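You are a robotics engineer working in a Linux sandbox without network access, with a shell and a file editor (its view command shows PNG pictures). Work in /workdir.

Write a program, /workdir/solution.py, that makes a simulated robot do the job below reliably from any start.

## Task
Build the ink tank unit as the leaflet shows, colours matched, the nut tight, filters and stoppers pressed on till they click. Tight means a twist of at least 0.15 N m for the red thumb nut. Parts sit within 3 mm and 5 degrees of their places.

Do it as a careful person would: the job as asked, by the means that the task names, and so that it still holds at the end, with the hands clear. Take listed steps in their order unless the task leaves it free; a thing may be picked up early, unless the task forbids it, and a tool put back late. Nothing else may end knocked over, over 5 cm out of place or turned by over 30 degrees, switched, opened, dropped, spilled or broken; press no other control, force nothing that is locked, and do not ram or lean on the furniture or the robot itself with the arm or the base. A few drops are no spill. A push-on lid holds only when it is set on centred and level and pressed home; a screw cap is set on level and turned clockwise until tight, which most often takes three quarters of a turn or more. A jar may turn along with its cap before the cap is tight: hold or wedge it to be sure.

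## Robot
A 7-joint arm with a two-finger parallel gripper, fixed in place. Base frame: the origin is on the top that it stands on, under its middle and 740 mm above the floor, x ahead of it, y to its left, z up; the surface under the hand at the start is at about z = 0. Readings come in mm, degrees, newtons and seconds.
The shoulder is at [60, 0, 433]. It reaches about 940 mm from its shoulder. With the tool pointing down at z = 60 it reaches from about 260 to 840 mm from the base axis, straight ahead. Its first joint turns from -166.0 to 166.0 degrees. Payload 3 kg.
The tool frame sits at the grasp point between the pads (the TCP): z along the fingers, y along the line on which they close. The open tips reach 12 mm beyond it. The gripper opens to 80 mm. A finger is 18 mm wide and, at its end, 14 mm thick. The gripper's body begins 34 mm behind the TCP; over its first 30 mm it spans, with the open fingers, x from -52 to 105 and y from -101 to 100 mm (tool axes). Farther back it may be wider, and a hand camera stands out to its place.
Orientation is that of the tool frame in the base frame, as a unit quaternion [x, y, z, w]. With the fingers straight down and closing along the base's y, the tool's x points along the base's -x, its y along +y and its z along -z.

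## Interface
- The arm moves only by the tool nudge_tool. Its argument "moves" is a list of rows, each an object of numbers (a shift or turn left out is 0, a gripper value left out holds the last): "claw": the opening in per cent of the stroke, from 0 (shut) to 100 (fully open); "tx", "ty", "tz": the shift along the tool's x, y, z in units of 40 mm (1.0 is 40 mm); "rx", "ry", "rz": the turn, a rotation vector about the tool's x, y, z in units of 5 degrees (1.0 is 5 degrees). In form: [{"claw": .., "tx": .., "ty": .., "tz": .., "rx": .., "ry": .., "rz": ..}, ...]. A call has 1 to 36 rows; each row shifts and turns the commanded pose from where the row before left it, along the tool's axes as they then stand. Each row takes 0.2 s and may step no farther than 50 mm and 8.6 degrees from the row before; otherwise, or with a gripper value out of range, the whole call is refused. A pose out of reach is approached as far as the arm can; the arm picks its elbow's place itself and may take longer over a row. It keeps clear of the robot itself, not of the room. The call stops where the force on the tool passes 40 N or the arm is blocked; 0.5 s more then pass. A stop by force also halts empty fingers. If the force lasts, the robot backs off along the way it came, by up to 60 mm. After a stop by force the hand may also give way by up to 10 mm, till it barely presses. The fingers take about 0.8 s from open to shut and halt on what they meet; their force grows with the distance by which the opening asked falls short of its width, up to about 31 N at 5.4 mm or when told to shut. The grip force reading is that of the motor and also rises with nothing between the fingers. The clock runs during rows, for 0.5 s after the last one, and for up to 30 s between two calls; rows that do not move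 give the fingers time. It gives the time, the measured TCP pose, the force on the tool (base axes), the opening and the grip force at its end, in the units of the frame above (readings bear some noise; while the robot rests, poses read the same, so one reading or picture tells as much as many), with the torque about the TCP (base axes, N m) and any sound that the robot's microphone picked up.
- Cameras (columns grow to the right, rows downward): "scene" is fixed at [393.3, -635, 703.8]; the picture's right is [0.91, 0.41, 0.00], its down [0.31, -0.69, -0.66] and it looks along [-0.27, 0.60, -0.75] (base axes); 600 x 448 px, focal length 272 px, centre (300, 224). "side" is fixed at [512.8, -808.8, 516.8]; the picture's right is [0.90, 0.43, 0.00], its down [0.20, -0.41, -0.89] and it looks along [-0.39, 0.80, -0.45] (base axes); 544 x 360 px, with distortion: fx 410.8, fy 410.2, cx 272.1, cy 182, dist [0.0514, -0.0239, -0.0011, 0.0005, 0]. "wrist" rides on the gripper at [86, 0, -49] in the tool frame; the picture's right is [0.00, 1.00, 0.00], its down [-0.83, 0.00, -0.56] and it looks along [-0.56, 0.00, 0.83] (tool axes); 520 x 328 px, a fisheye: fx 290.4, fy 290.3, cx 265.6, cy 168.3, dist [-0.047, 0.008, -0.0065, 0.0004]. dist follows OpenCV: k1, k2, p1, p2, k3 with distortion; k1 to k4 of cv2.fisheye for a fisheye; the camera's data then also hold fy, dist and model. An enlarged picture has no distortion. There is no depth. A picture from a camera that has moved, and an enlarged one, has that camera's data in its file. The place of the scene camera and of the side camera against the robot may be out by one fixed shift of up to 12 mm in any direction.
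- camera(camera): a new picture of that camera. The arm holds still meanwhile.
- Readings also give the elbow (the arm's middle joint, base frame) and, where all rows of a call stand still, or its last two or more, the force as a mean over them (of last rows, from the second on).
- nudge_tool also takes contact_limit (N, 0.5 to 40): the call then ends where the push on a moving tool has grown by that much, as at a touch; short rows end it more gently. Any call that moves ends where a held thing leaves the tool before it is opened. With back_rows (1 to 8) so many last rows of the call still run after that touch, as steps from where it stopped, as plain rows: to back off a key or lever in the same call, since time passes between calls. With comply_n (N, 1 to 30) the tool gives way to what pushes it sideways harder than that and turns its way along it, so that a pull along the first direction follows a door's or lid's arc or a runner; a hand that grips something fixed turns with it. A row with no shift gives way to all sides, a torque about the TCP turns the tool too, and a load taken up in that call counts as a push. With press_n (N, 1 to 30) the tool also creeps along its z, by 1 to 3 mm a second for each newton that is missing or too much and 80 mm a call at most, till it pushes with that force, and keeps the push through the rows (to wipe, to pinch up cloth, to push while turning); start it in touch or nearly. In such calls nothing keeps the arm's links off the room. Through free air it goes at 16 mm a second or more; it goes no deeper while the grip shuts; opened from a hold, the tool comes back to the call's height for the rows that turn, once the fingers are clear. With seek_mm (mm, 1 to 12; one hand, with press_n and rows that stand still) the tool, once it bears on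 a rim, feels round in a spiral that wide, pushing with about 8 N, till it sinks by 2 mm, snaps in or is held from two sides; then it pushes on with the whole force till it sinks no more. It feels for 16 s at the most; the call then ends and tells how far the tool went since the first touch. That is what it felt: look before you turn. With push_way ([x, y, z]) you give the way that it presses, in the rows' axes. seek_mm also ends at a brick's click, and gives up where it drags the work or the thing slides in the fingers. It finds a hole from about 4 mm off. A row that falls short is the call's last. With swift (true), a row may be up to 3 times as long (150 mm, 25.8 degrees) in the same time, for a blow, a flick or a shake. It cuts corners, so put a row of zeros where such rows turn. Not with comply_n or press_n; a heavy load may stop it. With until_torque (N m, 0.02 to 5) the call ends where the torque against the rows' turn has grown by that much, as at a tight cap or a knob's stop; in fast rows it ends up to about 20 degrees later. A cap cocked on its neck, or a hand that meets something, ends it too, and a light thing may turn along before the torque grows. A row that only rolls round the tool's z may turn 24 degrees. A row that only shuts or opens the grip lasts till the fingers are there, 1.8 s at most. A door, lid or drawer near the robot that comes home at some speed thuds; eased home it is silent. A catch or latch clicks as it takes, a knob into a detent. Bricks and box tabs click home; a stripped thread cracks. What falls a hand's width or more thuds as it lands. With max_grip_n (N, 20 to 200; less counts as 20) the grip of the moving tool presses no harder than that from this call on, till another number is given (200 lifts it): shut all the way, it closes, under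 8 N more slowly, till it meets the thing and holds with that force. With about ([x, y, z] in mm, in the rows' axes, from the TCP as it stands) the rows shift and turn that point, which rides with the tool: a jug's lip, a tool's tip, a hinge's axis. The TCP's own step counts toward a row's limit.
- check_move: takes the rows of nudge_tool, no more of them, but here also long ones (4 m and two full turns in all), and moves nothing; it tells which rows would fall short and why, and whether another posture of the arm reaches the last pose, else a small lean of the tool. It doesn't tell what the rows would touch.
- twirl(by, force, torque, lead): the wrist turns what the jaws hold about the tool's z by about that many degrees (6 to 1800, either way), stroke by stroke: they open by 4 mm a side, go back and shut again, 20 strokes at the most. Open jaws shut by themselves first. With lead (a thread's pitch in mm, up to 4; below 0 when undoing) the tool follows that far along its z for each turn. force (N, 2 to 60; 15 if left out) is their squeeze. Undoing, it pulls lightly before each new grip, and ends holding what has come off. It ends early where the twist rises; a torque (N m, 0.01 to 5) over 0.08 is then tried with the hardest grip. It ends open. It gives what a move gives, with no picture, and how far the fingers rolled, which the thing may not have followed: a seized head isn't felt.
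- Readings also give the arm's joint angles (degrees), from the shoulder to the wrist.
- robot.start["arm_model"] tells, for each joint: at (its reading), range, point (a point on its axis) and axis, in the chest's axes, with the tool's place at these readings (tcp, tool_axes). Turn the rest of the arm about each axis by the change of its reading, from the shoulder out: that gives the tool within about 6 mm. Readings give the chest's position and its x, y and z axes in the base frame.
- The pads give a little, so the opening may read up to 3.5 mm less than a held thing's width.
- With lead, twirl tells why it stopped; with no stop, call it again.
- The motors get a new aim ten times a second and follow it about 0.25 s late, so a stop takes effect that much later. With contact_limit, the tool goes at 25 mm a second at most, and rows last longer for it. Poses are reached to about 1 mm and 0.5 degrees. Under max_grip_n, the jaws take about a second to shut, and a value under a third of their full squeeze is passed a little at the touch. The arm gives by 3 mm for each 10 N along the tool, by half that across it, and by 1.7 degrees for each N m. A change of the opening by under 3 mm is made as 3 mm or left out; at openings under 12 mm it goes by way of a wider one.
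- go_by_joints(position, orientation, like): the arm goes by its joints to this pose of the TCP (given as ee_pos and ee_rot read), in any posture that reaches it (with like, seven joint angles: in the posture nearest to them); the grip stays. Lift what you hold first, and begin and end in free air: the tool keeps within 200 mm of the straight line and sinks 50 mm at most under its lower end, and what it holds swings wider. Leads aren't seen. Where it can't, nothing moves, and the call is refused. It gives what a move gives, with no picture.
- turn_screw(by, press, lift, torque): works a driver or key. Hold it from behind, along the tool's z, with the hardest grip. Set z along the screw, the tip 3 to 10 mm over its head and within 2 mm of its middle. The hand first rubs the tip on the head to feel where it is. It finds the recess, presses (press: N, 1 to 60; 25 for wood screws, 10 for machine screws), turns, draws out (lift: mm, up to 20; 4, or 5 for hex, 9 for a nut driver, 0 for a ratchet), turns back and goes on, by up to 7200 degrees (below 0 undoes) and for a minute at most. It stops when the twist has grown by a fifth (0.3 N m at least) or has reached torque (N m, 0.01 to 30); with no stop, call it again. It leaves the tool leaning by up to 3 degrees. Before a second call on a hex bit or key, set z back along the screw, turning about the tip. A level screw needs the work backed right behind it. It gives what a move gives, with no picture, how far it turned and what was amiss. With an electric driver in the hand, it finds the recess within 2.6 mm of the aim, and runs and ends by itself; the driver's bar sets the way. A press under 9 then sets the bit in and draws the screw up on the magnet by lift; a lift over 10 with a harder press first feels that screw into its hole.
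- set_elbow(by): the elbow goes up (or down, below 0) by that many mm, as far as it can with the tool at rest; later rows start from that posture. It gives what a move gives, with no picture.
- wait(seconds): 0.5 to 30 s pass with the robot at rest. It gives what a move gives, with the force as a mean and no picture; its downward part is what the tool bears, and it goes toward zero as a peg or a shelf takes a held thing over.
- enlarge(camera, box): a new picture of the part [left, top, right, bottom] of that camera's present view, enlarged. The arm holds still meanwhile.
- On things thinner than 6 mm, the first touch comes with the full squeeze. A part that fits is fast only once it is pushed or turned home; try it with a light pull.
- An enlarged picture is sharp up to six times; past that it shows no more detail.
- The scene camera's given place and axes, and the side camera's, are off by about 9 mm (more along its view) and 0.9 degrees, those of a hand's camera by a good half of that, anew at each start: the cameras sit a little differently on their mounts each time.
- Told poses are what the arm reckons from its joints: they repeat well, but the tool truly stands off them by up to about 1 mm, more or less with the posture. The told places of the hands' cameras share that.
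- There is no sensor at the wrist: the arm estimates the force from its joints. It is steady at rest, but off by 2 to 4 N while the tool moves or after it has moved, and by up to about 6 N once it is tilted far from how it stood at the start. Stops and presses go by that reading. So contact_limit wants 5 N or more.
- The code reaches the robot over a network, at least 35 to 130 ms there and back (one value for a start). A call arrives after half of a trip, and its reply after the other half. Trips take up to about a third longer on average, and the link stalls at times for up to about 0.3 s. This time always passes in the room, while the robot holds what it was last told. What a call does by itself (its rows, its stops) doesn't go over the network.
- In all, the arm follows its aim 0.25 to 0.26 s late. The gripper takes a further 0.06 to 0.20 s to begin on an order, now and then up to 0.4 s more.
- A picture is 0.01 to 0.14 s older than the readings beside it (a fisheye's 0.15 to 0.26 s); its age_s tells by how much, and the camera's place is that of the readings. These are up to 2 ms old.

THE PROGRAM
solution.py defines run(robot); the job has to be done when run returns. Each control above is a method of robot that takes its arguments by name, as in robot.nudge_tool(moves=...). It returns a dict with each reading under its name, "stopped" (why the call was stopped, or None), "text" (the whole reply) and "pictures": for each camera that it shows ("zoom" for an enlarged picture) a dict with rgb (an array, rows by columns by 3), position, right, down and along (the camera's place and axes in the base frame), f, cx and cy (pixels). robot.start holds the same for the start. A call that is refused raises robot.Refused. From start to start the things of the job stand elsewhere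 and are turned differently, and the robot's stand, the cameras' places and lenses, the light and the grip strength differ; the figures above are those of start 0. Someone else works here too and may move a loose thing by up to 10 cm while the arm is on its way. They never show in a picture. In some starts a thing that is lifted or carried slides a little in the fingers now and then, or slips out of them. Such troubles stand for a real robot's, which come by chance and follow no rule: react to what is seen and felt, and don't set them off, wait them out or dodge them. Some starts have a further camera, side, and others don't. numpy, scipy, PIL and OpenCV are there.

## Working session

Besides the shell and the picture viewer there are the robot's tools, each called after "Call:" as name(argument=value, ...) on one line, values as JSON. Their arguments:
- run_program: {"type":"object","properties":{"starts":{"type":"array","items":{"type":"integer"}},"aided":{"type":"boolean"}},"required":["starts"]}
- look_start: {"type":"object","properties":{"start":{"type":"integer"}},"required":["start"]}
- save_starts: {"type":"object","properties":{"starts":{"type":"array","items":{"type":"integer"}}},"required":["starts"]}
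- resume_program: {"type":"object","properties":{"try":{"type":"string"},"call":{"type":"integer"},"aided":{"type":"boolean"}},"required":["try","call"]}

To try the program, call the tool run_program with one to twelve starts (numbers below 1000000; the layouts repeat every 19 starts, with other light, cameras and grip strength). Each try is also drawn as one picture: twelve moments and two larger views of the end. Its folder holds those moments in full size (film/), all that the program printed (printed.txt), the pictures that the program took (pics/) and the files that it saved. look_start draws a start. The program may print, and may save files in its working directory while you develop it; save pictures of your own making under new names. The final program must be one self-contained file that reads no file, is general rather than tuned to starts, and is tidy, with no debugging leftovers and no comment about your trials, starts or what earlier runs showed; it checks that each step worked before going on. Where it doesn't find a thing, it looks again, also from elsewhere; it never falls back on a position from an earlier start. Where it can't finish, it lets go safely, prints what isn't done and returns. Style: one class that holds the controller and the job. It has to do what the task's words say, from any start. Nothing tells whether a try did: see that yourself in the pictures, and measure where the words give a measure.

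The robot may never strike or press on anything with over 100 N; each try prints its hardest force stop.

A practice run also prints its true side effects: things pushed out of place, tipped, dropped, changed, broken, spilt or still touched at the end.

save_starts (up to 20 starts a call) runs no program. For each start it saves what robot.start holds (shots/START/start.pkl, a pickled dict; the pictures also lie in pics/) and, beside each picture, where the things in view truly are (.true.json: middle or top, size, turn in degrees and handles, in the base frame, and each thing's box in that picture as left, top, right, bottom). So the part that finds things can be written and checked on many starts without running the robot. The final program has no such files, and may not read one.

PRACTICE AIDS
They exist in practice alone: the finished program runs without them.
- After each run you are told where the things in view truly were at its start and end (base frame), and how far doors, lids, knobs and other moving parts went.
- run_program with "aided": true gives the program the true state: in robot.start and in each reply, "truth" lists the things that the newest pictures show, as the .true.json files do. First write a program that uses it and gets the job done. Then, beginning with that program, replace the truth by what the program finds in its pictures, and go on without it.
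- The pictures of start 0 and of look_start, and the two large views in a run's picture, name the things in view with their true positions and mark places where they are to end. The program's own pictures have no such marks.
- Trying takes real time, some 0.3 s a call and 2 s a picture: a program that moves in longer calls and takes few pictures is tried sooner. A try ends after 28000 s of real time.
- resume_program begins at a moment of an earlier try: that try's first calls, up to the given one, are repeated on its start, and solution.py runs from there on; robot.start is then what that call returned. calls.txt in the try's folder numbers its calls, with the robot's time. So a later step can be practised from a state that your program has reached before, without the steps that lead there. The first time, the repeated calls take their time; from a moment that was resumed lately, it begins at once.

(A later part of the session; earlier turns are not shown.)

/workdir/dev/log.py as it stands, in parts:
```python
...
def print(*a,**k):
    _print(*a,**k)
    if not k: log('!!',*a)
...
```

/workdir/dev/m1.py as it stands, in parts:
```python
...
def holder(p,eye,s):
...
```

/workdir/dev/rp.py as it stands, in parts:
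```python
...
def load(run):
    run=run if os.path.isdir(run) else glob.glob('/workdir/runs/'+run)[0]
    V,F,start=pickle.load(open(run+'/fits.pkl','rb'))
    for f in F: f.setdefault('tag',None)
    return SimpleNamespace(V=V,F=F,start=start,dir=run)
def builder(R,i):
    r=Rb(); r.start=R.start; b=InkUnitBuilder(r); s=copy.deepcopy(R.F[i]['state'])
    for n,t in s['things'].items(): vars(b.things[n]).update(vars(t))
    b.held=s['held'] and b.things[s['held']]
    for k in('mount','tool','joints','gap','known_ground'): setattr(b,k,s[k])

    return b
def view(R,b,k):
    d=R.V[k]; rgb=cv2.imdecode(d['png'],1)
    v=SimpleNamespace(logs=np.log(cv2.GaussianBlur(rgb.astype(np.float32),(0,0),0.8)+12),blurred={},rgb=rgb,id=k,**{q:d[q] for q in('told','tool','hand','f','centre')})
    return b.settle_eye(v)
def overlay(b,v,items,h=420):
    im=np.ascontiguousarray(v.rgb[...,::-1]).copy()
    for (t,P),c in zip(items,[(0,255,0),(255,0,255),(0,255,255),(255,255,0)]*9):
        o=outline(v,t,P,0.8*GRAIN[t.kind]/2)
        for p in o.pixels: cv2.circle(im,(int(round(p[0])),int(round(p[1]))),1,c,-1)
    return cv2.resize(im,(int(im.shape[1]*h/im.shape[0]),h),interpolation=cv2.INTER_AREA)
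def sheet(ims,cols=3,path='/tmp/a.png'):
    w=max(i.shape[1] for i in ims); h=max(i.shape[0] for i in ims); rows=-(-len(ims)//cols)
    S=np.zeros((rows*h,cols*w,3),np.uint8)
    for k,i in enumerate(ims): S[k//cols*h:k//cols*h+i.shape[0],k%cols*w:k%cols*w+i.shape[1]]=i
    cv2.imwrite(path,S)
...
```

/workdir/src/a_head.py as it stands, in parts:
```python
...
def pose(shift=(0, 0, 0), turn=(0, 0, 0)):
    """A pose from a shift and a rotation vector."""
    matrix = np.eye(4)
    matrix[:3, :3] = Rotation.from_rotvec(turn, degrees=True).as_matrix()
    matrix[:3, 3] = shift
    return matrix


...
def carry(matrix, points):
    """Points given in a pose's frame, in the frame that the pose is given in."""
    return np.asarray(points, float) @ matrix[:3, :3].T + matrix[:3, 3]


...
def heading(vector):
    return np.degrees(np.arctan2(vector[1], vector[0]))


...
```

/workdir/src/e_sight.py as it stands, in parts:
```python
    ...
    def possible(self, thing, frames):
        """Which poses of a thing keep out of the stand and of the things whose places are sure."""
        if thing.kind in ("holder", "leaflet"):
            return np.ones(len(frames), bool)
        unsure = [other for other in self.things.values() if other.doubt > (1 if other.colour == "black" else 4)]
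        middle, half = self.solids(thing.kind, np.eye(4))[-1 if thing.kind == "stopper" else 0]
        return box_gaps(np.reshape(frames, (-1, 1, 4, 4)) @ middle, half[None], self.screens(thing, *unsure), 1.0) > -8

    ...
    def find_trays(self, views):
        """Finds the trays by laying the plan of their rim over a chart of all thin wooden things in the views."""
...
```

```bash
cd /workdir && sed -n 1,70p runs/028_start5/log.txt | cut -c1-190
```

```text
fingers [ 1.1  1.5 -0.2  0.2  0.4 -0.1]
  sight0 get_bearings holder ['0.79/9.9', '0.42/0.2', '0.28/-1.5'] [504.7 202.   14.8] axis [ 0. -0.  1.] err [-1.3  1.  -0.7] 2.6s
  sight1 get_bearings leaflet ['0.86/3.6', '0.28/-1.7', '0.20/-2.1'] [663.4  43.6  -0.4] axis [-0. -0.  1.]  5.4s
  fit2 get_bearings holder share 0.86 ev 12.2 moved [ 0.9 -0.4 -0.7] [-0.  -0.  -0.1] err [-0.4  0.6 -0.9]
  fit3 get_bearings holder share 0.85 ev 16.0 moved [ 0.4 -0.4 -0.7] [-0. -0. -0.] err [ 0.1  0.2 -0.9]
  fit4 get_bearings holder share 0.85 ev 19.0 moved [ 0.1 -0.2 -0.7] [ 0.  -0.   0.1] err [ 0.2 -0.1 -0.9]
  fit5 get_bearings holder share 0.86 ev 22.3 moved [ 0.  -0.  -0.6] [-0.  -0.  -0.1] err [ 0.2 -0.1 -0.8]
  fit6 get_bearings holder share 0.84 ev 24.0 moved [-0.   0.1 -0.7] [-0.  -0.1  0. ] err [ 0.2 -0.  -0.9]
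  NO FACE (array([103.6,  37.4,   8.9]), 430)
  fit7 survey fittings tray share 0.66 ev 10.3 moved [-1.3 -0.8 -0.3] [-0.  -0.   1.1] 
  fit8 survey fittings tray share 0.61 ev 8.6 moved [-1.3 -0.8 -0.3] [-0.  -0.   1.1] 
  fit9 survey fittings tray share 0.55 ev 5.1 moved [ 1.3  2.  -0.1] [-0.   0.   1.1] 
  fit10 survey fittings tray share 0.64 ev 8.4 moved [ 1.3  2.  -0.1] [-0.   0.   1.1] 
  fit11 survey tank tray share 0.62 ev 7.2 moved [ 1.3  2.  -0.1] [-0.   0.   1.1] 
  fit12 survey tank tray share 0.60 ev 6.6 moved [ 1.3  2.  -0.1] [-0.   0.   1.1] 
  sight13 survey cyan tank ['0.82/6.2', '0.82/6.2', '0.82/6.2'] [540.4 512.6  35.1] axis [-0. -0.  1.] err [ 0.4 -0.4 -2.9] 1.4s
  sight14 survey magenta tank ['0.30/-1.3', '0.28/-1.6', '0.24/-2.1'] [737.7 221.5  47.3] axis [-0.  0.  1.] err [-9.5 -6.4  3.3] 1.5s
  sight15 survey yellow tank ['0.83/7.8', '0.83/7.8', '0.83/7.8'] [638.2 429.5  42. ] axis [0. 0. 1.] err [ 0.2 -0.5 -2. ] 2.1s
  sight16 survey black tank ['0.83/6.6', '0.83/6.6', '0.83/6.6'] [621.8 120.9  36.5] axis [-0. -0.  1.] err [ 0.8 -0.1 -1.5] 10.9s
  sight17 survey thumb nut ['0.88/5.0'] [386.7 -47.7  12.2] axis [-0.1  0.   1. ] err [ 0.7  0.3 -1.8] 0.2s
  sight18 survey cyan filter ['0.73/3.0', '0.33/-0.6', '0.32/-0.7'] [ 334.9 -143.    12.6] axis [-0.8  0.6 -0.1] err [ 1.3 -0.3 -2.3] 0.7s
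  sight19 survey magenta filter ['0.77/4.0', '0.43/0.2', '0.41/0.1'] [307.7 -32.   12.9] axis [-0.2 -1.   0.1] err [-0.2  0.5 -2.1] 1.0s
  sight20 survey yellow filter ['0.74/2.5', '0.46/0.5', '0.31/-0.5'] [551.   98.4   7.2] axis [-0.9 -0.5 -0. ] err [ 0.4  0.7 -1.8] 0.8s
  sight21 survey black filter ['0.75/3.2', '0.62/1.3', '0.55/1.2'] [431.2 -97.2  12.9] axis [-0.1 -1.   0.1] err [ 0.2  0.3 -2.1] 7.1s
  sight22 survey cyan stopper ['0.55/1.1', '0.56/0.5', '0.52/0.4'] [281.3  41.9  13.6] axis [ 0.8 -0.5 -0.1] err [-0.7  1.5 -0.3] 0.4s
  sight23 survey magenta stopper ['0.74/1.8', '0.64/1.1', '0.63/1.1'] [172.8 -97.3   9.9] axis [-0.6  0.8 -0.1] err [ 0.6 -0.3  2. ] 0.6s
  sight24 survey yellow stopper ['0.65/1.3', '0.55/0.7', '0.53/0.6'] [216.7 -10.6   9.5] axis [ 0.9 -0.4 -0.1] err [-0.5  1.8 -4.3] 0.4s
  sight25 survey black stopper ['0.83/2.2', '0.61/1.0', '0.49/0.4'] [213.4 161.7  10.8] axis [ 0.1  1.  -0. ] err [0.2 0.4 2.8] 4.9s
  sight26 survey clamp bar ['0.96/10.2', '0.76/6.7', '0.50/1.9'] [740.1 405.9  17.4] axis [-0. -0.  1.] err [ 0.1 -0.1 -1.6] 5.7s
  sight27 search magenta tank ['0.25/-1.4'] [742.3 225.1  28. ] axis [-0.6 -0.8  0. ] err [ -7.2  -6.  -20. ] 1.1s
  sight28 search magenta tank ['0.32/-0.9', '0.31/-0.9', '0.29/-1.2'] [484.5 217.8  70.7] axis [-0.  0.  1.] err [-262.6  -10.1   26.7] 0.5s
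  sight29 search magenta tank ['0.23/-2.0', '0.22/-2.1', '0.20/-2.2'] [463.8 212.6 118.4] axis [0. 0. 1.] err [-283.2  -15.4   74.4] 0.7s
  sight30 search magenta tank [] 0.1s
  sight31 search magenta tank [] 0.0s
  sight32 search magenta tank [] 0.0s
  NO FACE (array([103.6,  37.4,   8.9]), 430)
  sight33 search magenta tank ['0.14/-3.8'] [786.5 256.9  41.4] axis [-0. -0.  1.] err [39.5 28.9 -2.6] 2.4s
  sight34 search magenta tank ['0.16/-3.8', '0.15/-3.9', '0.15/-3.9'] [486.5 249.6  72.7] axis [-0. -0.  1.] err [-260.6   21.6   28.7] 1.4s
  sight35 search magenta tank ['0.19/-2.5', '0.18/-2.7', '0.18/-2.7'] [544.4 325.5 126.4] axis [-0.  0.  1.] err [-202.6   97.5   82.4] 0.9s
  NO FACE (array([103.6,  37.4,   8.9]), 430)
  sight36 search magenta tank ['0.21/-2.8', '0.10/-4.5'] [777.3 254.1  40.8] axis [-0. -0.  1.] err [30.2 26.1 -3.2] 3.4s
  sight37 search magenta tank ['0.16/-3.5', '0.14/-3.6', '0.15/-3.7'] [486.9 269.5  68.6] axis [ 0. -0.  1.] err [-260.1   41.4   24.6] 1.5s
  sight38 search magenta tank ['0.21/-2.4', '0.20/-2.4', '0.20/-2.4'] [495.2 291.5 125.4] axis [-0. -0.  1.] err [-251.8   63.4   81.4] 1.3s
  NO FACE (array([103.6,  37.4,   8.9]), 430)
  sight39 search magenta tank ['0.13/-3.9', '0.09/-4.3'] [730.5 282.7  22.8] axis [ 0.2 -1.  -0. ] err [-15.7  50.7 -25.2] 2.1s
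  sight40 search magenta tank ['0.15/-3.5', '0.12/-4.0', '0.13/-4.2'] [530.4 246.2  67.7] axis [-0.  0.  1.] err [-216.6   18.2   23.7] 1.3s
  sight41 search magenta tank ['0.18/-3.3', '0.17/-3.4', '0.15/-3.6'] [466.8 231.8 119.9] axis [-0.7 -0.7 -0. ] err [-283.     0.9   71.9] 1.0s
!! Trouble with the cyan tank: I don't find the magenta tank.
  RECOVER
fingers [1.  1.6 0.2 0.2 0.2 0.1]
  fit42 get_bearings holder share 0.86 ev 12.3 moved [ 0.1  0.1 -0.7] [-0.  -0.  -0.1] err [ 0.3  0.1 -0.9]
  fit43 get_bearings holder share 0.86 ev 16.1 moved [-0.2  0.  -0.9] [ 0.  0. -0.] err [ 0.1  0.1 -1.1]
  fit44 get_bearings holder share 0.85 ev 19.1 moved [ 0.1 -0.  -0.9] [0.1 0.1 0.2] err [ 0.2 -0.  -1.1]
  fit45 get_bearings holder share 0.85 ev 21.9 moved [ 0.1 -0.1 -0.8] [-0.   0.  -0.1] err [ 0.3 -0.1 -1. ]
  fit46 get_bearings holder share 0.85 ev 24.6 moved [-0.  -0.  -0.8] [-0. -0.  0.] err [ 0.3 -0.  -1. ]
  NO FACE (array([103.6,  37.6,   9.2]), 430)
  fit47 survey fittings tray share 0.66 ev 10.0 moved [-1.1 -0.1 -0.3] [ 0.  -0.   1.1] 
  fit48 survey fittings tray share 0.65 ev 9.8 moved [-1.1 -0.1 -0.3] [ 0.  -0.   1.1] 
  fit49 survey fittings tray share 0.56 ev 5.3 moved [ 1.   1.8 -0.1] [-0.   0.  -0.9] 
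  fit50 survey fittings tray share 0.65 ev 8.5 moved [ 0.8  1.5 -0. ] [-0.   0.  -0.9] 
  fit51 survey tank tray share 0.61 ev 6.8 moved [ 1.   1.8 -0.1] [-0.   0.  -0.9] 
  fit52 survey tank tray share 0.62 ev 7.2 moved [ 1.   1.8 -0.1] [-0.   0.  -0.9] 
  sight53 survey magenta tank ['0.29/-1.5', '0.28/-1.5', '0.24/-2.1'] [736.3 221.9  46. ] axis [0. 0. 1.] err [-10.7  -6.1   2. ] 1.5s
  sight54 search magenta tank ['0.23/-1.6', '0.21/-1.8', '0.19/-2.2'] [724.4 242.6  28.8] axis [-0.6 -0.8 -0. ] err [-25.1  11.5 -19.2] 1.0s
  sight55 search magenta tank ['0.28/-1.2', '0.23/-1.7', '0.24/-1.8'] [476.9 221.4  68.2] axis [-0.  0.  1.] err [-270.1   -6.5   24.2] 0.5s
  sight56 search magenta tank ['0.29/-1.1', '0.29/-1.1', '0.28/-1.2'] [651.7 219.5 114.8] axis [-1.  0.  0.] err [-99.3  -8.4  66.8] 0.7s
  sight57 search magenta tank [] 0.1s
  sight58 search magenta tank [] 0.0s
  sight59 search magenta tank [] 0.0s
  NO FACE (array([103.6,  37.6,   9.2]), 430)
```

```bash
cd /workdir && cat > /tmp/d2.py <<'EOF'
import sys,time; sys.path.insert(0,'/workdir/dev')
from rp import *
R=load('028_start5'); b=builder(R,14)
for t in b.trays: print(t.name,t.pose[:3,3],heading(t.pose[:3,0]))
t=b.things['magenta tank']; P=pose((747,228,6.3),(0,0,-135))
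print(b.possible(t,[P]))
ims=[]
for k in R.F[14]['views']:
    v=view(R,b,k); ims.append(overlay(b,v,[(x,x.pose) for x in b.trays]+[(t,P)],300))
sheet(ims,4)
EOF
python3 /tmp/d2.py
```

```text
fittings tray [739.  377.2   0. ] 45.12550649097102
tank tray [330.6 -31.    0. ] 45.10172346152601
[False]
```

View /tmp/a.png

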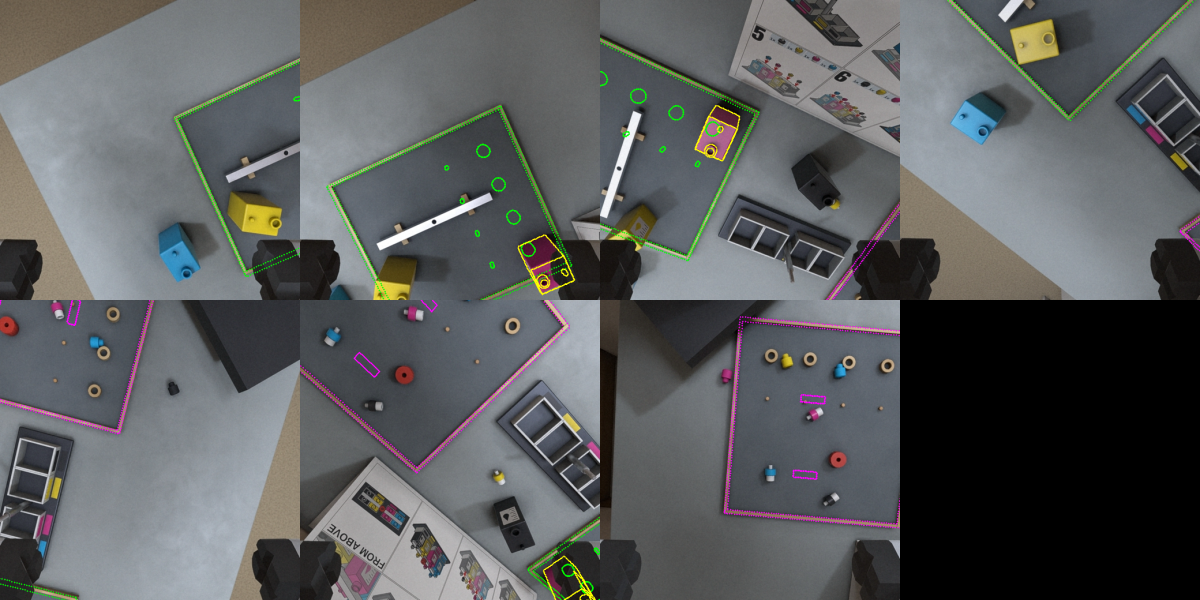

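```bash
cd /workdir && sed -n 33,80p runs/028_start2/log.txt | cut -c1-190; python3 dev/rp.py 028_start2 $(grep -E "sight[0-9]+ search holder" runs/028_start2/log.txt | head -3 | sed -E 's/ *sight([0-9]+).*/\1/')
```

```text
  sight29 search yellow tank ['0.09/-3.3', '0.09/-3.3', '0.09/-3.3'] [331.9   1.5  71. ] axis [0. 0. 1.] err [ 136.9 -238.5   27. ] 0.5s
  sight30 search yellow tank ['0.06/-3.9', '0.05/-3.9', '0.04/-4.0'] [329.   34.2 125.8] axis [-0. -0.  1.] err [ 134.  -205.8   81.8] 0.5s
  sight31 search yellow tank ['0.34/-0.5', '0.33/-0.5', '0.33/-0.6'] [193.6 232.   20.6] axis [ 0.1 -1.   0. ] err [ -1.1 -12.  -27.4] 0.6s
  sight32 search yellow tank ['0.07/-3.4', '0.07/-3.4', '0.07/-3.5'] [346.   25.2  70.5] axis [0. 0. 1.] err [ 151.  -214.8   26.5] 0.4s
  sight33 search yellow tank ['0.06/-3.9', '0.05/-3.9', '0.04/-4.1'] [321.3  30.1 124.5] axis [-0. -0.  1.] err [ 126.3 -209.9   80.5] 0.4s
  NO FACE (array([ 95.3, 179.8,  10.4]), 430)
  NO FACE (array([ 95.1, -80.2,  10.3]), 430)
  NO ROUTE [ -9.5 -25.8   4.2 160.1  22.3  41.9  98.1] [ -0.5 -16.9 -44.7 144.6  -0.2  55.3  57. ]
  NO ROUTE [ -9.5 -25.8   4.2 160.1  22.3  41.9  98.1] [ 16.  -20.  -60.1 143.5  -4.6  49.9  81. ]
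  NO ROUTE [ -9.5 -25.8   4.2 160.1  22.3  41.9  98.1] [-43.6 -11.2 -14.9 145.6  37.1  45.5  75. ]
  sight34 search yellow tank ['0.80/4.6', '0.80/4.6', '0.79/4.5'] [196.3 238.8  42.7] axis [-0.  0.  1.] err [ 1.2 -1.1 -1.3] 2.9s
  sight35 search yellow tank ['0.10/-3.8', '0.08/-4.0', '0.06/-4.3'] [348.   48.   50.3] axis [ 0.9 -0.4  0. ] err [ 156.6 -193.7    2.3] 0.8s
  sight36 search yellow tank [] 0.0s
  sight37 examine yellow tank ['0.86/10.2', '0.86/10.2', '0.85/10.0'] [194.5 238.4  42.8] axis [-0.  0.  1.] err [-0.5 -1.6 -1.2] 1.9s
  fit38 examine yellow tank share 0.78 ev 8.5 moved [-0.3 -0.1 -0. ] [ 0.  -0.   0.1] err [-0.7 -1.7 -0.2]
  fit39 examine fittings tray share 0.00 ev -0.0 moved [0. 0. 0.] [ 0. -0. -0.] 
  fit40 examine tank tray share 0.59 ev 2.6 moved [-0.3  0.4 -0. ] [ 0.  -0.  -0.1] 
== cyan tank call 98 t 174 cpu 52
  sight41 examine cyan tank ['0.86/10.3', '0.86/10.3', '0.86/10.3'] [268.6 238.5  42.4] axis [-0.  0.  1.] err [-0.4 -1.5 -1.6] 1.5s
  fit42 examine cyan tank share 0.75 ev 7.8 moved [-0.2 -0.3 -0. ] [-0.  -0.  -0.1] err [-0.6 -1.9 -0.2]
  fit43 examine fittings tray share 0.00 ev -0.0 moved [0. 0. 0.] [ 0. -0. -0.] 
  fit44 examine tank tray share 0.43 ev 0.3 moved [ 0.3  0.3 -0. ] [0.  0.  0.1] 
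  fit45 watch_tanks magenta tank share 0.72 ev 2.3 moved [0.6 0.3 0.5] [-0.7 -0.4 -0.5] err [-0.  -1.1 -1.3]
  fit46 watch_tanks yellow tank share 0.81 ev 4.2 moved [ 0.9  0.3 -1.1] [-0.4  0.   0. ] err [ 0.1 -1.3 -1.3]
  fit47 watch_tanks black tank share 0.76 ev 2.6 moved [-0.  -1.1 -2.8] [-0.2  0.5 -0.6] err [ 0.2 -3.2 -4.1]
  take48 cost 7.3 w 50 tool z [-0.0, -0.69, -0.72] at [268.4 240.4  79.7] part in hand [-49.3  -0.   54.4] 0.1s
  fit49 pick cyan tank share 0.77 ev 5.7 moved [ 1.  -0.5 -0. ] [ 0.  -0.  -0.1] err [ 0.4 -2.3 -0.2]
   #115 nudge_tool {'contact_limit': 7.0} [270.1 240.4  79.7] F [ 0.5  0.4 -1.5] gap 58.0   
  lower left 0.0
   #116 nudge_tool {} [269.9 240.4  79.7] F [ 2.6 -0.1  0.4] gap 50.0   
  fit50 check_grip cyan tank share 0.80 ev 4.8 moved [-0.1  1.  -0.8] [-0.1  0.7 -0.5] err [-0.7 -1.9 -0.7]
  fit51 check_grip cyan tank share 0.80 ev 4.8 moved [-0.1  1.  -0.8] [-0.1  0.7 -0.5] err [-0.7 -1.9 -0.7]
  fit52 check_grip cyan tank share 0.80 ev 4.8 moved [-0.1  1.  -0.8] [-0.1  0.7 -0.5] err [-0.7 -1.9 -0.7]
  fit53 check_grip cyan tank share 0.80 ev 4.8 moved [-0.1  1.  -0.8] [-0.1  0.7 -0.5] err [-0.7 -1.9 -0.7]
  fit54 check_grip cyan tank share 0.81 ev 4.9 moved [ 0.   6.8 -1.5] [ 9.9  0.5 -0.6] err [-0.7 -1.9 -0.8]
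  fit55 check_grip cyan tank share 0.57 ev 2.0 moved [-0.  -0.6  0.5] [-3.4  1.1 -1. ] err [-0.6  1.9  1. ]
  fit56 check_grip cyan tank share 0.66 ev 3.1 moved [ 0.3 14.  -3.3] [20.8 -0.2  0.6] err [-0.5 -1.3 -0.4]
  fit57 check_grip cyan tank share 0.56 ev 2.0 moved [-0.6  2.7  4.8] [ 3.5 -0.2 -0.2] err [-1.2 10.7  6.7]
  fit58 check_grip cyan tank share 0.15 ev -3.2 moved [ 0.3  2.6 -3.6] [-0.8 -0.3  0.1] err [ -0.6 -19.    3.9]
  fit59 check_grip cyan tank share 0.46 ev 0.7 moved [ 2.4 -0.9 -0.7] [-2.  -0.8 -0.3] err [ 1.8 15.5  5.9]
  fit60 sight_unit holder share 0.06 ev -5.6 moved [ 0.8 -0.  -0. ] [-0.  -0.  -2.4] err [97.   7.6 -0.2]
  fit61 sight_unit holder share 0.03 ev -6.0 moved [-5.1 -0.   0. ] [0.  0.  0.1] err [91.2  7.6 -0.2]
!! Trouble with the cyan tank: the unit is no longer where it was.
  RECOVER
== cyan tank call 124 t 213 cpu 55
   #127 go_by_joints REFUSED it found no way there; nothing moved
  sight62 examine holder [] 0.0s
  sight63 search holder [] 0.0s
```

View /tmp/a.png

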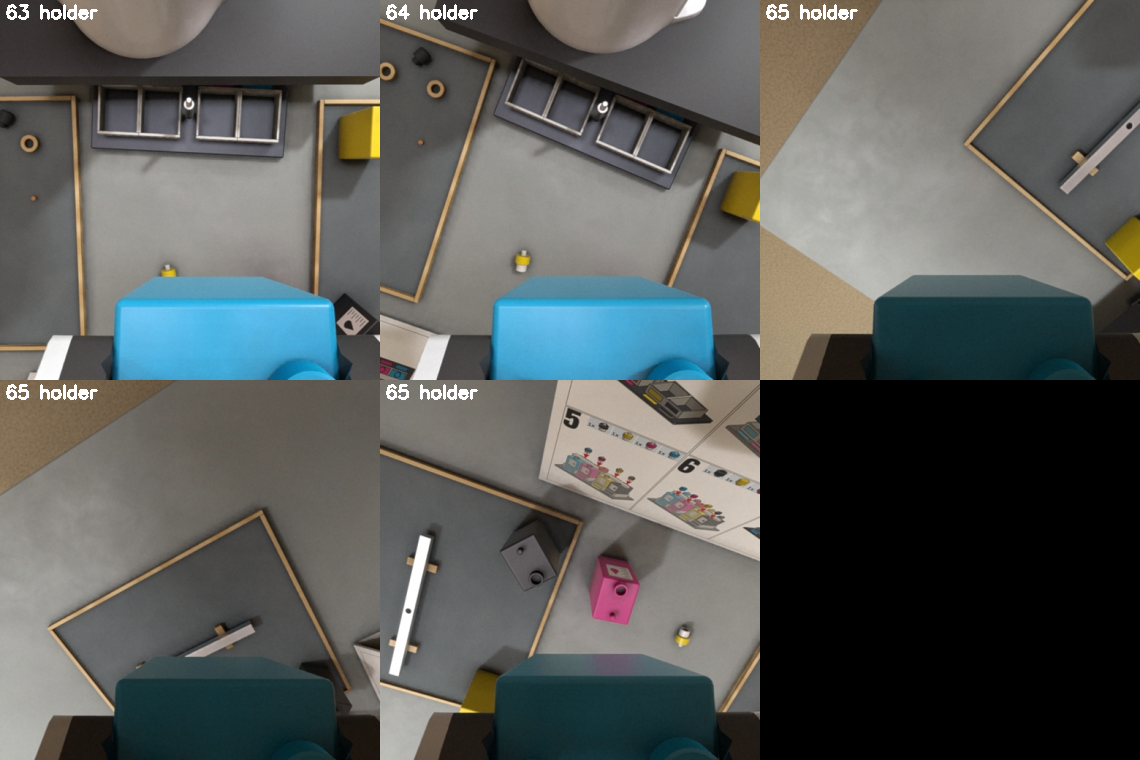

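```bash
cd /workdir && sed -n 330,420p runs/028_start0/log.txt | grep -v "tray share" | cut -c1-200; grep -E "leaflet" runs/028_start6/log.txt | cut -c1-200
```

```text
== yellow tank call 494 t 776 cpu 99
  sight204 examine yellow tank ['0.82/9.1', '0.82/9.0', '0.81/8.9'] [364.9 274.2  42.6] axis [-0. -0.  1.] err [-0.1  0.2 -1.4] 2.0s
  fit205 examine yellow tank share 0.77 ev 8.0 moved [ 0.2 -0.3 -0. ] [0. 0. 0.] err [ 0.1 -0.2 -0.2]
  fit208 watch_tanks black tank share 0.77 ev 3.0 moved [-1.1 -0.3 -2.2] [-0.6  0.1 -0.7] err [-0.4  0.2 -2.2]
  take209 None 0.2s
  take210 cost 2.5 w 50 tool z [0.0, 0.0, -1.0] at [365.1 273.8  75.6] part in hand [-0.   0.  69.3] 0.3s
  fit211 pick yellow tank share 0.57 ev 2.5 moved [-0.1  2.7 -0. ] [-0.  -0.   0.5] err [ 0.   2.6 -0.2]
   #508 nudge_tool {'contact_limit': 7.0} [364.8 276.9  75.8] F [ 1.9 -0.6 -0.7] gap 57.5  stops so far: 1 
  lower left 0.0
   #509 nudge_tool {} [364.7 276.9  75.9] F [ 1.8 -0.6 -0.7] gap 49.4  stops so far: 1 
   #511 nudge_tool {} [364.5 276.5 115.9] F [ 1.3 -0.4 -4. ] gap 16.7  stops so far: 1 | stopped in row 4: the held thing left the tool 
!! Trouble with the yellow tank: stopped in row 4: the held thing left the tool.
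  RECOVER
== yellow tank call 513 t 805 cpu 102
  sight212 examine yellow tank ['0.42/0.4', '0.41/0.2', '0.41/0.1'] [394.9 299.5  27.1] axis [ 1.  -0.3  0. ] err [-12.2 -13.6   1.2] 1.8s
  sight213 examine yellow tank ['0.37/-0.7', '0.34/-1.3', '0.34/-1.3'] [394.6 299.6  25.2] axis [ 1.  -0.3  0. ] err [-12.5 -13.4  -0.7] 2.6s
  sight214 search yellow tank ['0.79/3.5', '0.78/3.5', '0.78/3.5'] [411.1 308.4  24.4] axis [ 0.2  1.  -0. ] err [ 1.1  0.3 -1.6] 0.8s
  sight215 search yellow tank [] 0.0s
  sight216 search yellow tank [] 0.0s
  sight217 examine yellow tank ['0.92/9.3', '0.92/9.3', '0.92/9.3'] [410.2 308.8  25.1] axis [ 0.2  1.  -0. ] err [ 0.2  0.7 -0.9] 1.4s
  fit218 examine yellow tank share 0.85 ev 8.2 moved [ 0.2  0.3 -0. ] [-0. -0.  0.] err [0.3 1.  0.3]
  fit221 watch_tanks black tank share 0.00 ev -0.0 moved [0. 0. 0.] [-0. -0. -0.] err [ 0.6  0.5 -0. ]
  take222 None 0.0s
  take223 cost 6.1 w 50 tool z [0.0, 0.0, -1.0] at [417.4 336.8  29.6] part in hand [66.   0.   3.3] 0.6s
  fit224 pick yellow tank share 0.77 ev 4.5 moved [-0.5  1.4 -0. ] [ 0.  -0.   0.1] err [-0.2  2.4  0.3]
   #539 nudge_tool {'contact_limit': 7.0} [415.5 338.9  29.2] F [ 0.9 -1.2 -0.4] gap 59.7  stops so far: 1 
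  lower left 0.0
   #540 nudge_tool {} [415.7 339.2  29.2] F [ 0.9 -1.5 -0.9] gap 51.8  stops so far: 1 
!! Trouble with the yellow tank: the fingers didn't get a good hold of the yellow tank.
  RECOVER
== black tank call 545 t 856 cpu 110
  sight225 examine black tank ['0.80/9.1', '0.80/9.1', '0.80/9.1'] [376.2  72.7  36.5] axis [-0. -0.  1.] err [ 0.2  0.7 -1.5] 2.2s
  fit226 examine black tank share 0.77 ev 8.4 moved [-0.4 -0.2 -0. ] [ 0.   0.  -0.1] err [-0.2  0.5 -0.2]
  fit229 watch_tanks yellow tank share 0.82 ev 2.0 moved [-5.1 -0.  -0.9] [-0.  -0.1 -8.9] err [-0.8  2.  -0.6]
  take230 None 0.2s
  take231 cost 3.1 w 40 tool z [-0.24, -0.04, -0.97] at [376.6  72.6  69.5] part in hand [-16.    0.   67.3] 0.4s
  fit232 pick black tank share 0.61 ev 3.3 moved [ 0.7  0.2 -0. ] [-0.   0.   0.1] err [ 0.5  0.6 -0.2]
   #561 nudge_tool {'contact_limit': 7.0} [377.2  73.2  69.4] F [-0.1  2.2  1.2] gap 47.8  stops so far: 1 
  lower left 0.0
   #562 nudge_tool {} [377.2  73.2  69.4] F [-0.1  2.4  1.4] gap 40.0  stops so far: 1 
   #566 nudge_tool {'contact_limit': 7.0} [378.8  73.8  69.6] F [ 1.4 -0.8 -1.8] gap 40.0  stops so far: 1 | stopped in row 15: the force on the tool changed by as much as was asked 
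  lower left 4.2
  laid
== black tank call 568 t 892 cpu 114
  sight233 examine black tank ['0.81/9.2', '0.80/8.9', '0.80/8.9'] [377.4  73.5  36.5] axis [-0. -0.  1.] err [ 0.4  0.5 -1.5] 2.1s
  fit234 examine black tank share 0.77 ev 8.3 moved [-0.4 -0.2 -0. ] [ 0.   0.  -0.1] err [ 0.   0.3 -0.2]
  fit237 watch_tanks yellow tank share 0.84 ev 2.0 moved [-5.4  0.2 -1.3] [ 0.  -0.1 -8.7] err [-1.1  2.2 -0.9]
  take238 None 0.2s
  take239 cost 3.1 w 40 tool z [-0.24, -0.04, -0.97] at [377.8  73.4  69.5] part in hand [-16.    0.   67.3] 0.4s
  fit240 pick black tank share 0.62 ev 3.5 moved [ 0.9  0.3 -0. ] [-0.  -0.   0.2] err [ 0.9  0.6 -0.2]
   #583 nudge_tool {'contact_limit': 7.0} [378.7  74.1  69. ] F [-0.4  1.1 -1. ] gap 48.1  stops so far: 1 
  lower left 0.0
   #584 nudge_tool {} [378.9  73.7  69.2] F [-0.6  1.5 -1.6] gap 40.0  stops so far: 1 
   #588 nudge_tool {'contact_limit': 7.0} [377.5  73.4  69.2] F [ 0.6  0.6 -0.7] gap 40.0  stops so far: 1 | stopped in row 16: the force on the tool changed by as much as was asked 
  lower left 4.2
  laid
== yellow tank call 590 t 928 cpu 117
  sight241 examine yellow tank ['0.79/6.8', '0.79/6.8', '0.79/6.8'] [409.9 309.5  24.1] axis [0.2 1.  0. ] err [ 0.9  1.4 -1.9] 1.4s
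  fit242 examine yellow tank share 0.62 ev 3.7 moved [-0.9 -0.5 -0. ] [ 0.  -0.   0.3] err [-0.1  0.9  0.3]
  fit245 watch_tanks black tank share 0.00 ev -0.0 moved [0. 0. 0.] [ 0.  0. -0.] err [ 0.7  0.1 -0. ]
  take246 None 0.0s
  take247 cost 5.4 w 50 tool z [0.0, 0.0, -1.0] at [415.6 336.7  29.6] part in hand [66.   0.   3.3] 0.6s
  fit248 pick yellow tank share 0.74 ev 4.1 moved [-0.2  1.2 -0. ] [ 0.  -0.   0.2] err [-0.3  2.1  0.3]
   #606 nudge_tool {'contact_limit': 7.0} [414.9 338.1  29.3] F [ 1.4  0.2 -0.1] gap 59.9  stops so far: 1 
  lower left 0.0
   #607 nudge_tool {} [415.  338.4  29.4] F [ 1.6 -0.2 -0.9] gap 52.4  stops so far: 1 
!! Trouble with the yellow tank: the fingers didn't get a good hold of the yellow tank.
  RECOVER
== yellow tank call 612 t 958 cpu 120
  sight249 examine yellow tank ['0.80/7.3', '0.79/7.1', '0.77/6.8'] [408.2 310.   24.5] axis [0.2 1.  0. ] err [ 0.1  0.9 -1.5] 1.3s
  fit250 examine yellow tank share 0.80 ev 7.2 moved [ 0.8 -0.7 -0. ] [ 0. -0. -0.] err [0.9 0.2 0.3]
  fit253 watch_tanks black tank share 0.78 ev 3.3 moved [-0.5 -0.1 -1. ] [-0.9 -0.4 -0.3] err [ 0.2  0.1 -1. ]
  take254 None 0.0s
  take255 cost 5.7 w 50 tool z [0.0, 0.0, -1.0] at [415.5 337.1  29.6] part in hand [66.   0.   3.3] 0.6s
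  fit256 pick yellow tank share 0.69 ev 3.5 moved [-0.8  1.8 -0. ] [ 0.  -0.   0.2] err [0.1 2.  0.3]
   #626 nudge_tool {'contact_limit': 7.0} [414.6 339.4  30. ] F [-0.1  0.1 -0.9] gap 58.3  stops so far: 1 
  lower left 0.0
   #627 nudge_tool {} [414.6 339.3  29.9] F [ 0.   0.1 -0.7] gap 52.4  stops so far: 1 
!! Trouble with the yellow tank: the fingers didn't get a good hold of the yellow tank.
  sight2 get_bearings leaflet ['0.81/4.0', '0.21/-2.6', '0.17/-3.0'] [487.3  34.6  -1.9] axis [ 0. -0.  1.]  4.0s
```

```bash
cd /workdir && cat > /tmp/d3.py <<'EOF'
import sys,time; sys.path.insert(0,'/workdir/dev')
from rp import *
for run in sorted(glob.glob('/workdir/runs/0[12]*')):
    if not os.path.exists(run+'/fits.pkl'): continue
    try: R=load(run)
    except Exception as e: continue
    js=[i for i,f in enumerate(R.F) if f['tag']=='survey']
    if not js or 'told' not in R.V[0]: continue
    j=js[0]
    try: b=builder(R,j)
    except Exception as e: print(run,e); continue
    views=[view(R,b,k) for k in R.F[j]['views']]
    rec=[]; f0=b.fit
    def fit(t,frame,*a,**k):
        r=f0(t,frame,*a,**k); rec.append(frame); return r
    b.fit=fit; b.find_trays(views); b.fit=f0
    frames=rec[:4]
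    for t in b.trays: t.pose=None
    print(os.path.basename(run),[carry(np.linalg.inv(b.holder.pose),f[:3,3])[:2].round().tolist() for f in frames[::2]])
    for t in b.trays:
        F=[f0(t,fr,views,3,(5,5,0.1,0.02,0.02,2),slop=1.0) for fr in frames]
        print('   ',t.kind,['%.2f/%.1f'%(f.share,f.evidence) for f in F])
EOF
python3 /tmp/d3.py 2>&1 | tail -60
```

```text
017_start4 [[297.0, 39.0], [-285.0, 42.0]]
    rack ['0.67/10.8', '0.62/8.3', '0.53/4.3', '0.51/3.9']
    tray ['0.65/9.4', '0.67/9.8', '0.58/6.0', '0.63/7.3']
018_start0 [[291.0, 39.0], [-291.0, 45.0]]
    rack ['0.67/8.9', '0.75/12.1', '0.60/7.9', '0.53/5.6']
    tray ['0.72/10.3', '0.72/10.2', '0.64/9.1', '0.67/10.6']
018_start1 [[288.0, 39.0], [-291.0, 39.0]]
    rack ['0.43/1.3', '0.54/6.0', '0.53/4.4', '0.55/4.9']
    tray ['0.49/3.6', '0.48/3.1', '0.65/7.8', '0.59/6.0']
018_start2 [[-288.0, 42.0], [285.0, 39.0]]
    rack ['0.57/6.7', '0.51/4.7', '0.65/8.4', '0.74/11.6']
    tray ['0.62/8.2', '0.65/9.3', '0.70/9.6', '0.71/9.7']
018_start3 [[-288.0, 42.0], [291.0, 42.0]]
    rack ['0.63/9.2', '0.56/7.0', '0.67/8.9', '0.72/11.2']
    tray ['0.67/10.5', '0.69/11.4', '0.72/10.1', '0.71/10.0']
024_start0 [[291.0, 39.0], [-288.0, 45.0]]
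    rack ['0.70/10.7', '0.78/13.5', '0.64/8.6', '0.61/7.7']
    tray ['0.77/12.5', '0.77/12.4', '0.69/10.0', '0.73/11.3']
024_start2 [[285.0, 36.0], [-291.0, 45.0]]
    rack ['0.68/9.9', '0.77/12.9', '0.64/8.5', '0.60/7.4']
    tray ['0.76/12.0', '0.75/11.8', '0.68/9.6', '0.73/11.3']
024_start3 [[-288.0, 43.0], [291.0, 41.0]]
    rack ['0.64/9.7', '0.57/7.3', '0.64/7.8', '0.71/10.4']
    tray ['0.68/10.9', '0.69/11.4', '0.69/9.2', '0.69/9.1']
024_start5 [[-291.0, 41.0], [291.0, 40.0]]
    rack ['0.66/10.3', '0.61/8.5', '0.54/4.8', '0.64/8.1']
    tray ['0.69/11.3', '0.72/12.4', '0.61/6.9', '0.59/6.3']
028_start0 [[291.0, 39.0], [-291.0, 42.0]]
    rack ['0.57/6.1', '0.67/9.5', '0.53/4.9', '0.49/3.7']
    tray ['0.63/7.7', '0.63/7.8', '0.57/6.5', '0.61/7.7']
028_start2 [[285.0, 36.0], [-288.0, 45.0]]
    rack ['0.67/9.4', '0.75/12.2', '0.61/7.5', '0.58/6.3']
    tray ['0.75/11.5', '0.74/11.3', '0.66/8.6', '0.70/10.1']
028_start5 [[-291.0, 41.0], [291.0, 40.0]]
    rack ['0.66/10.3', '0.61/8.6', '0.55/5.2', '0.64/8.5']
    tray ['0.70/11.4', '0.72/12.4', '0.62/7.2', '0.60/6.6']
028_start6 [[294.0, 39.0], [-291.0, 42.0]]
    rack ['0.57/6.1', '0.65/9.1', '0.50/3.7', '0.46/2.3']
    tray ['0.63/7.8', '0.63/7.7', '0.54/5.2', '0.57/6.4']
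```

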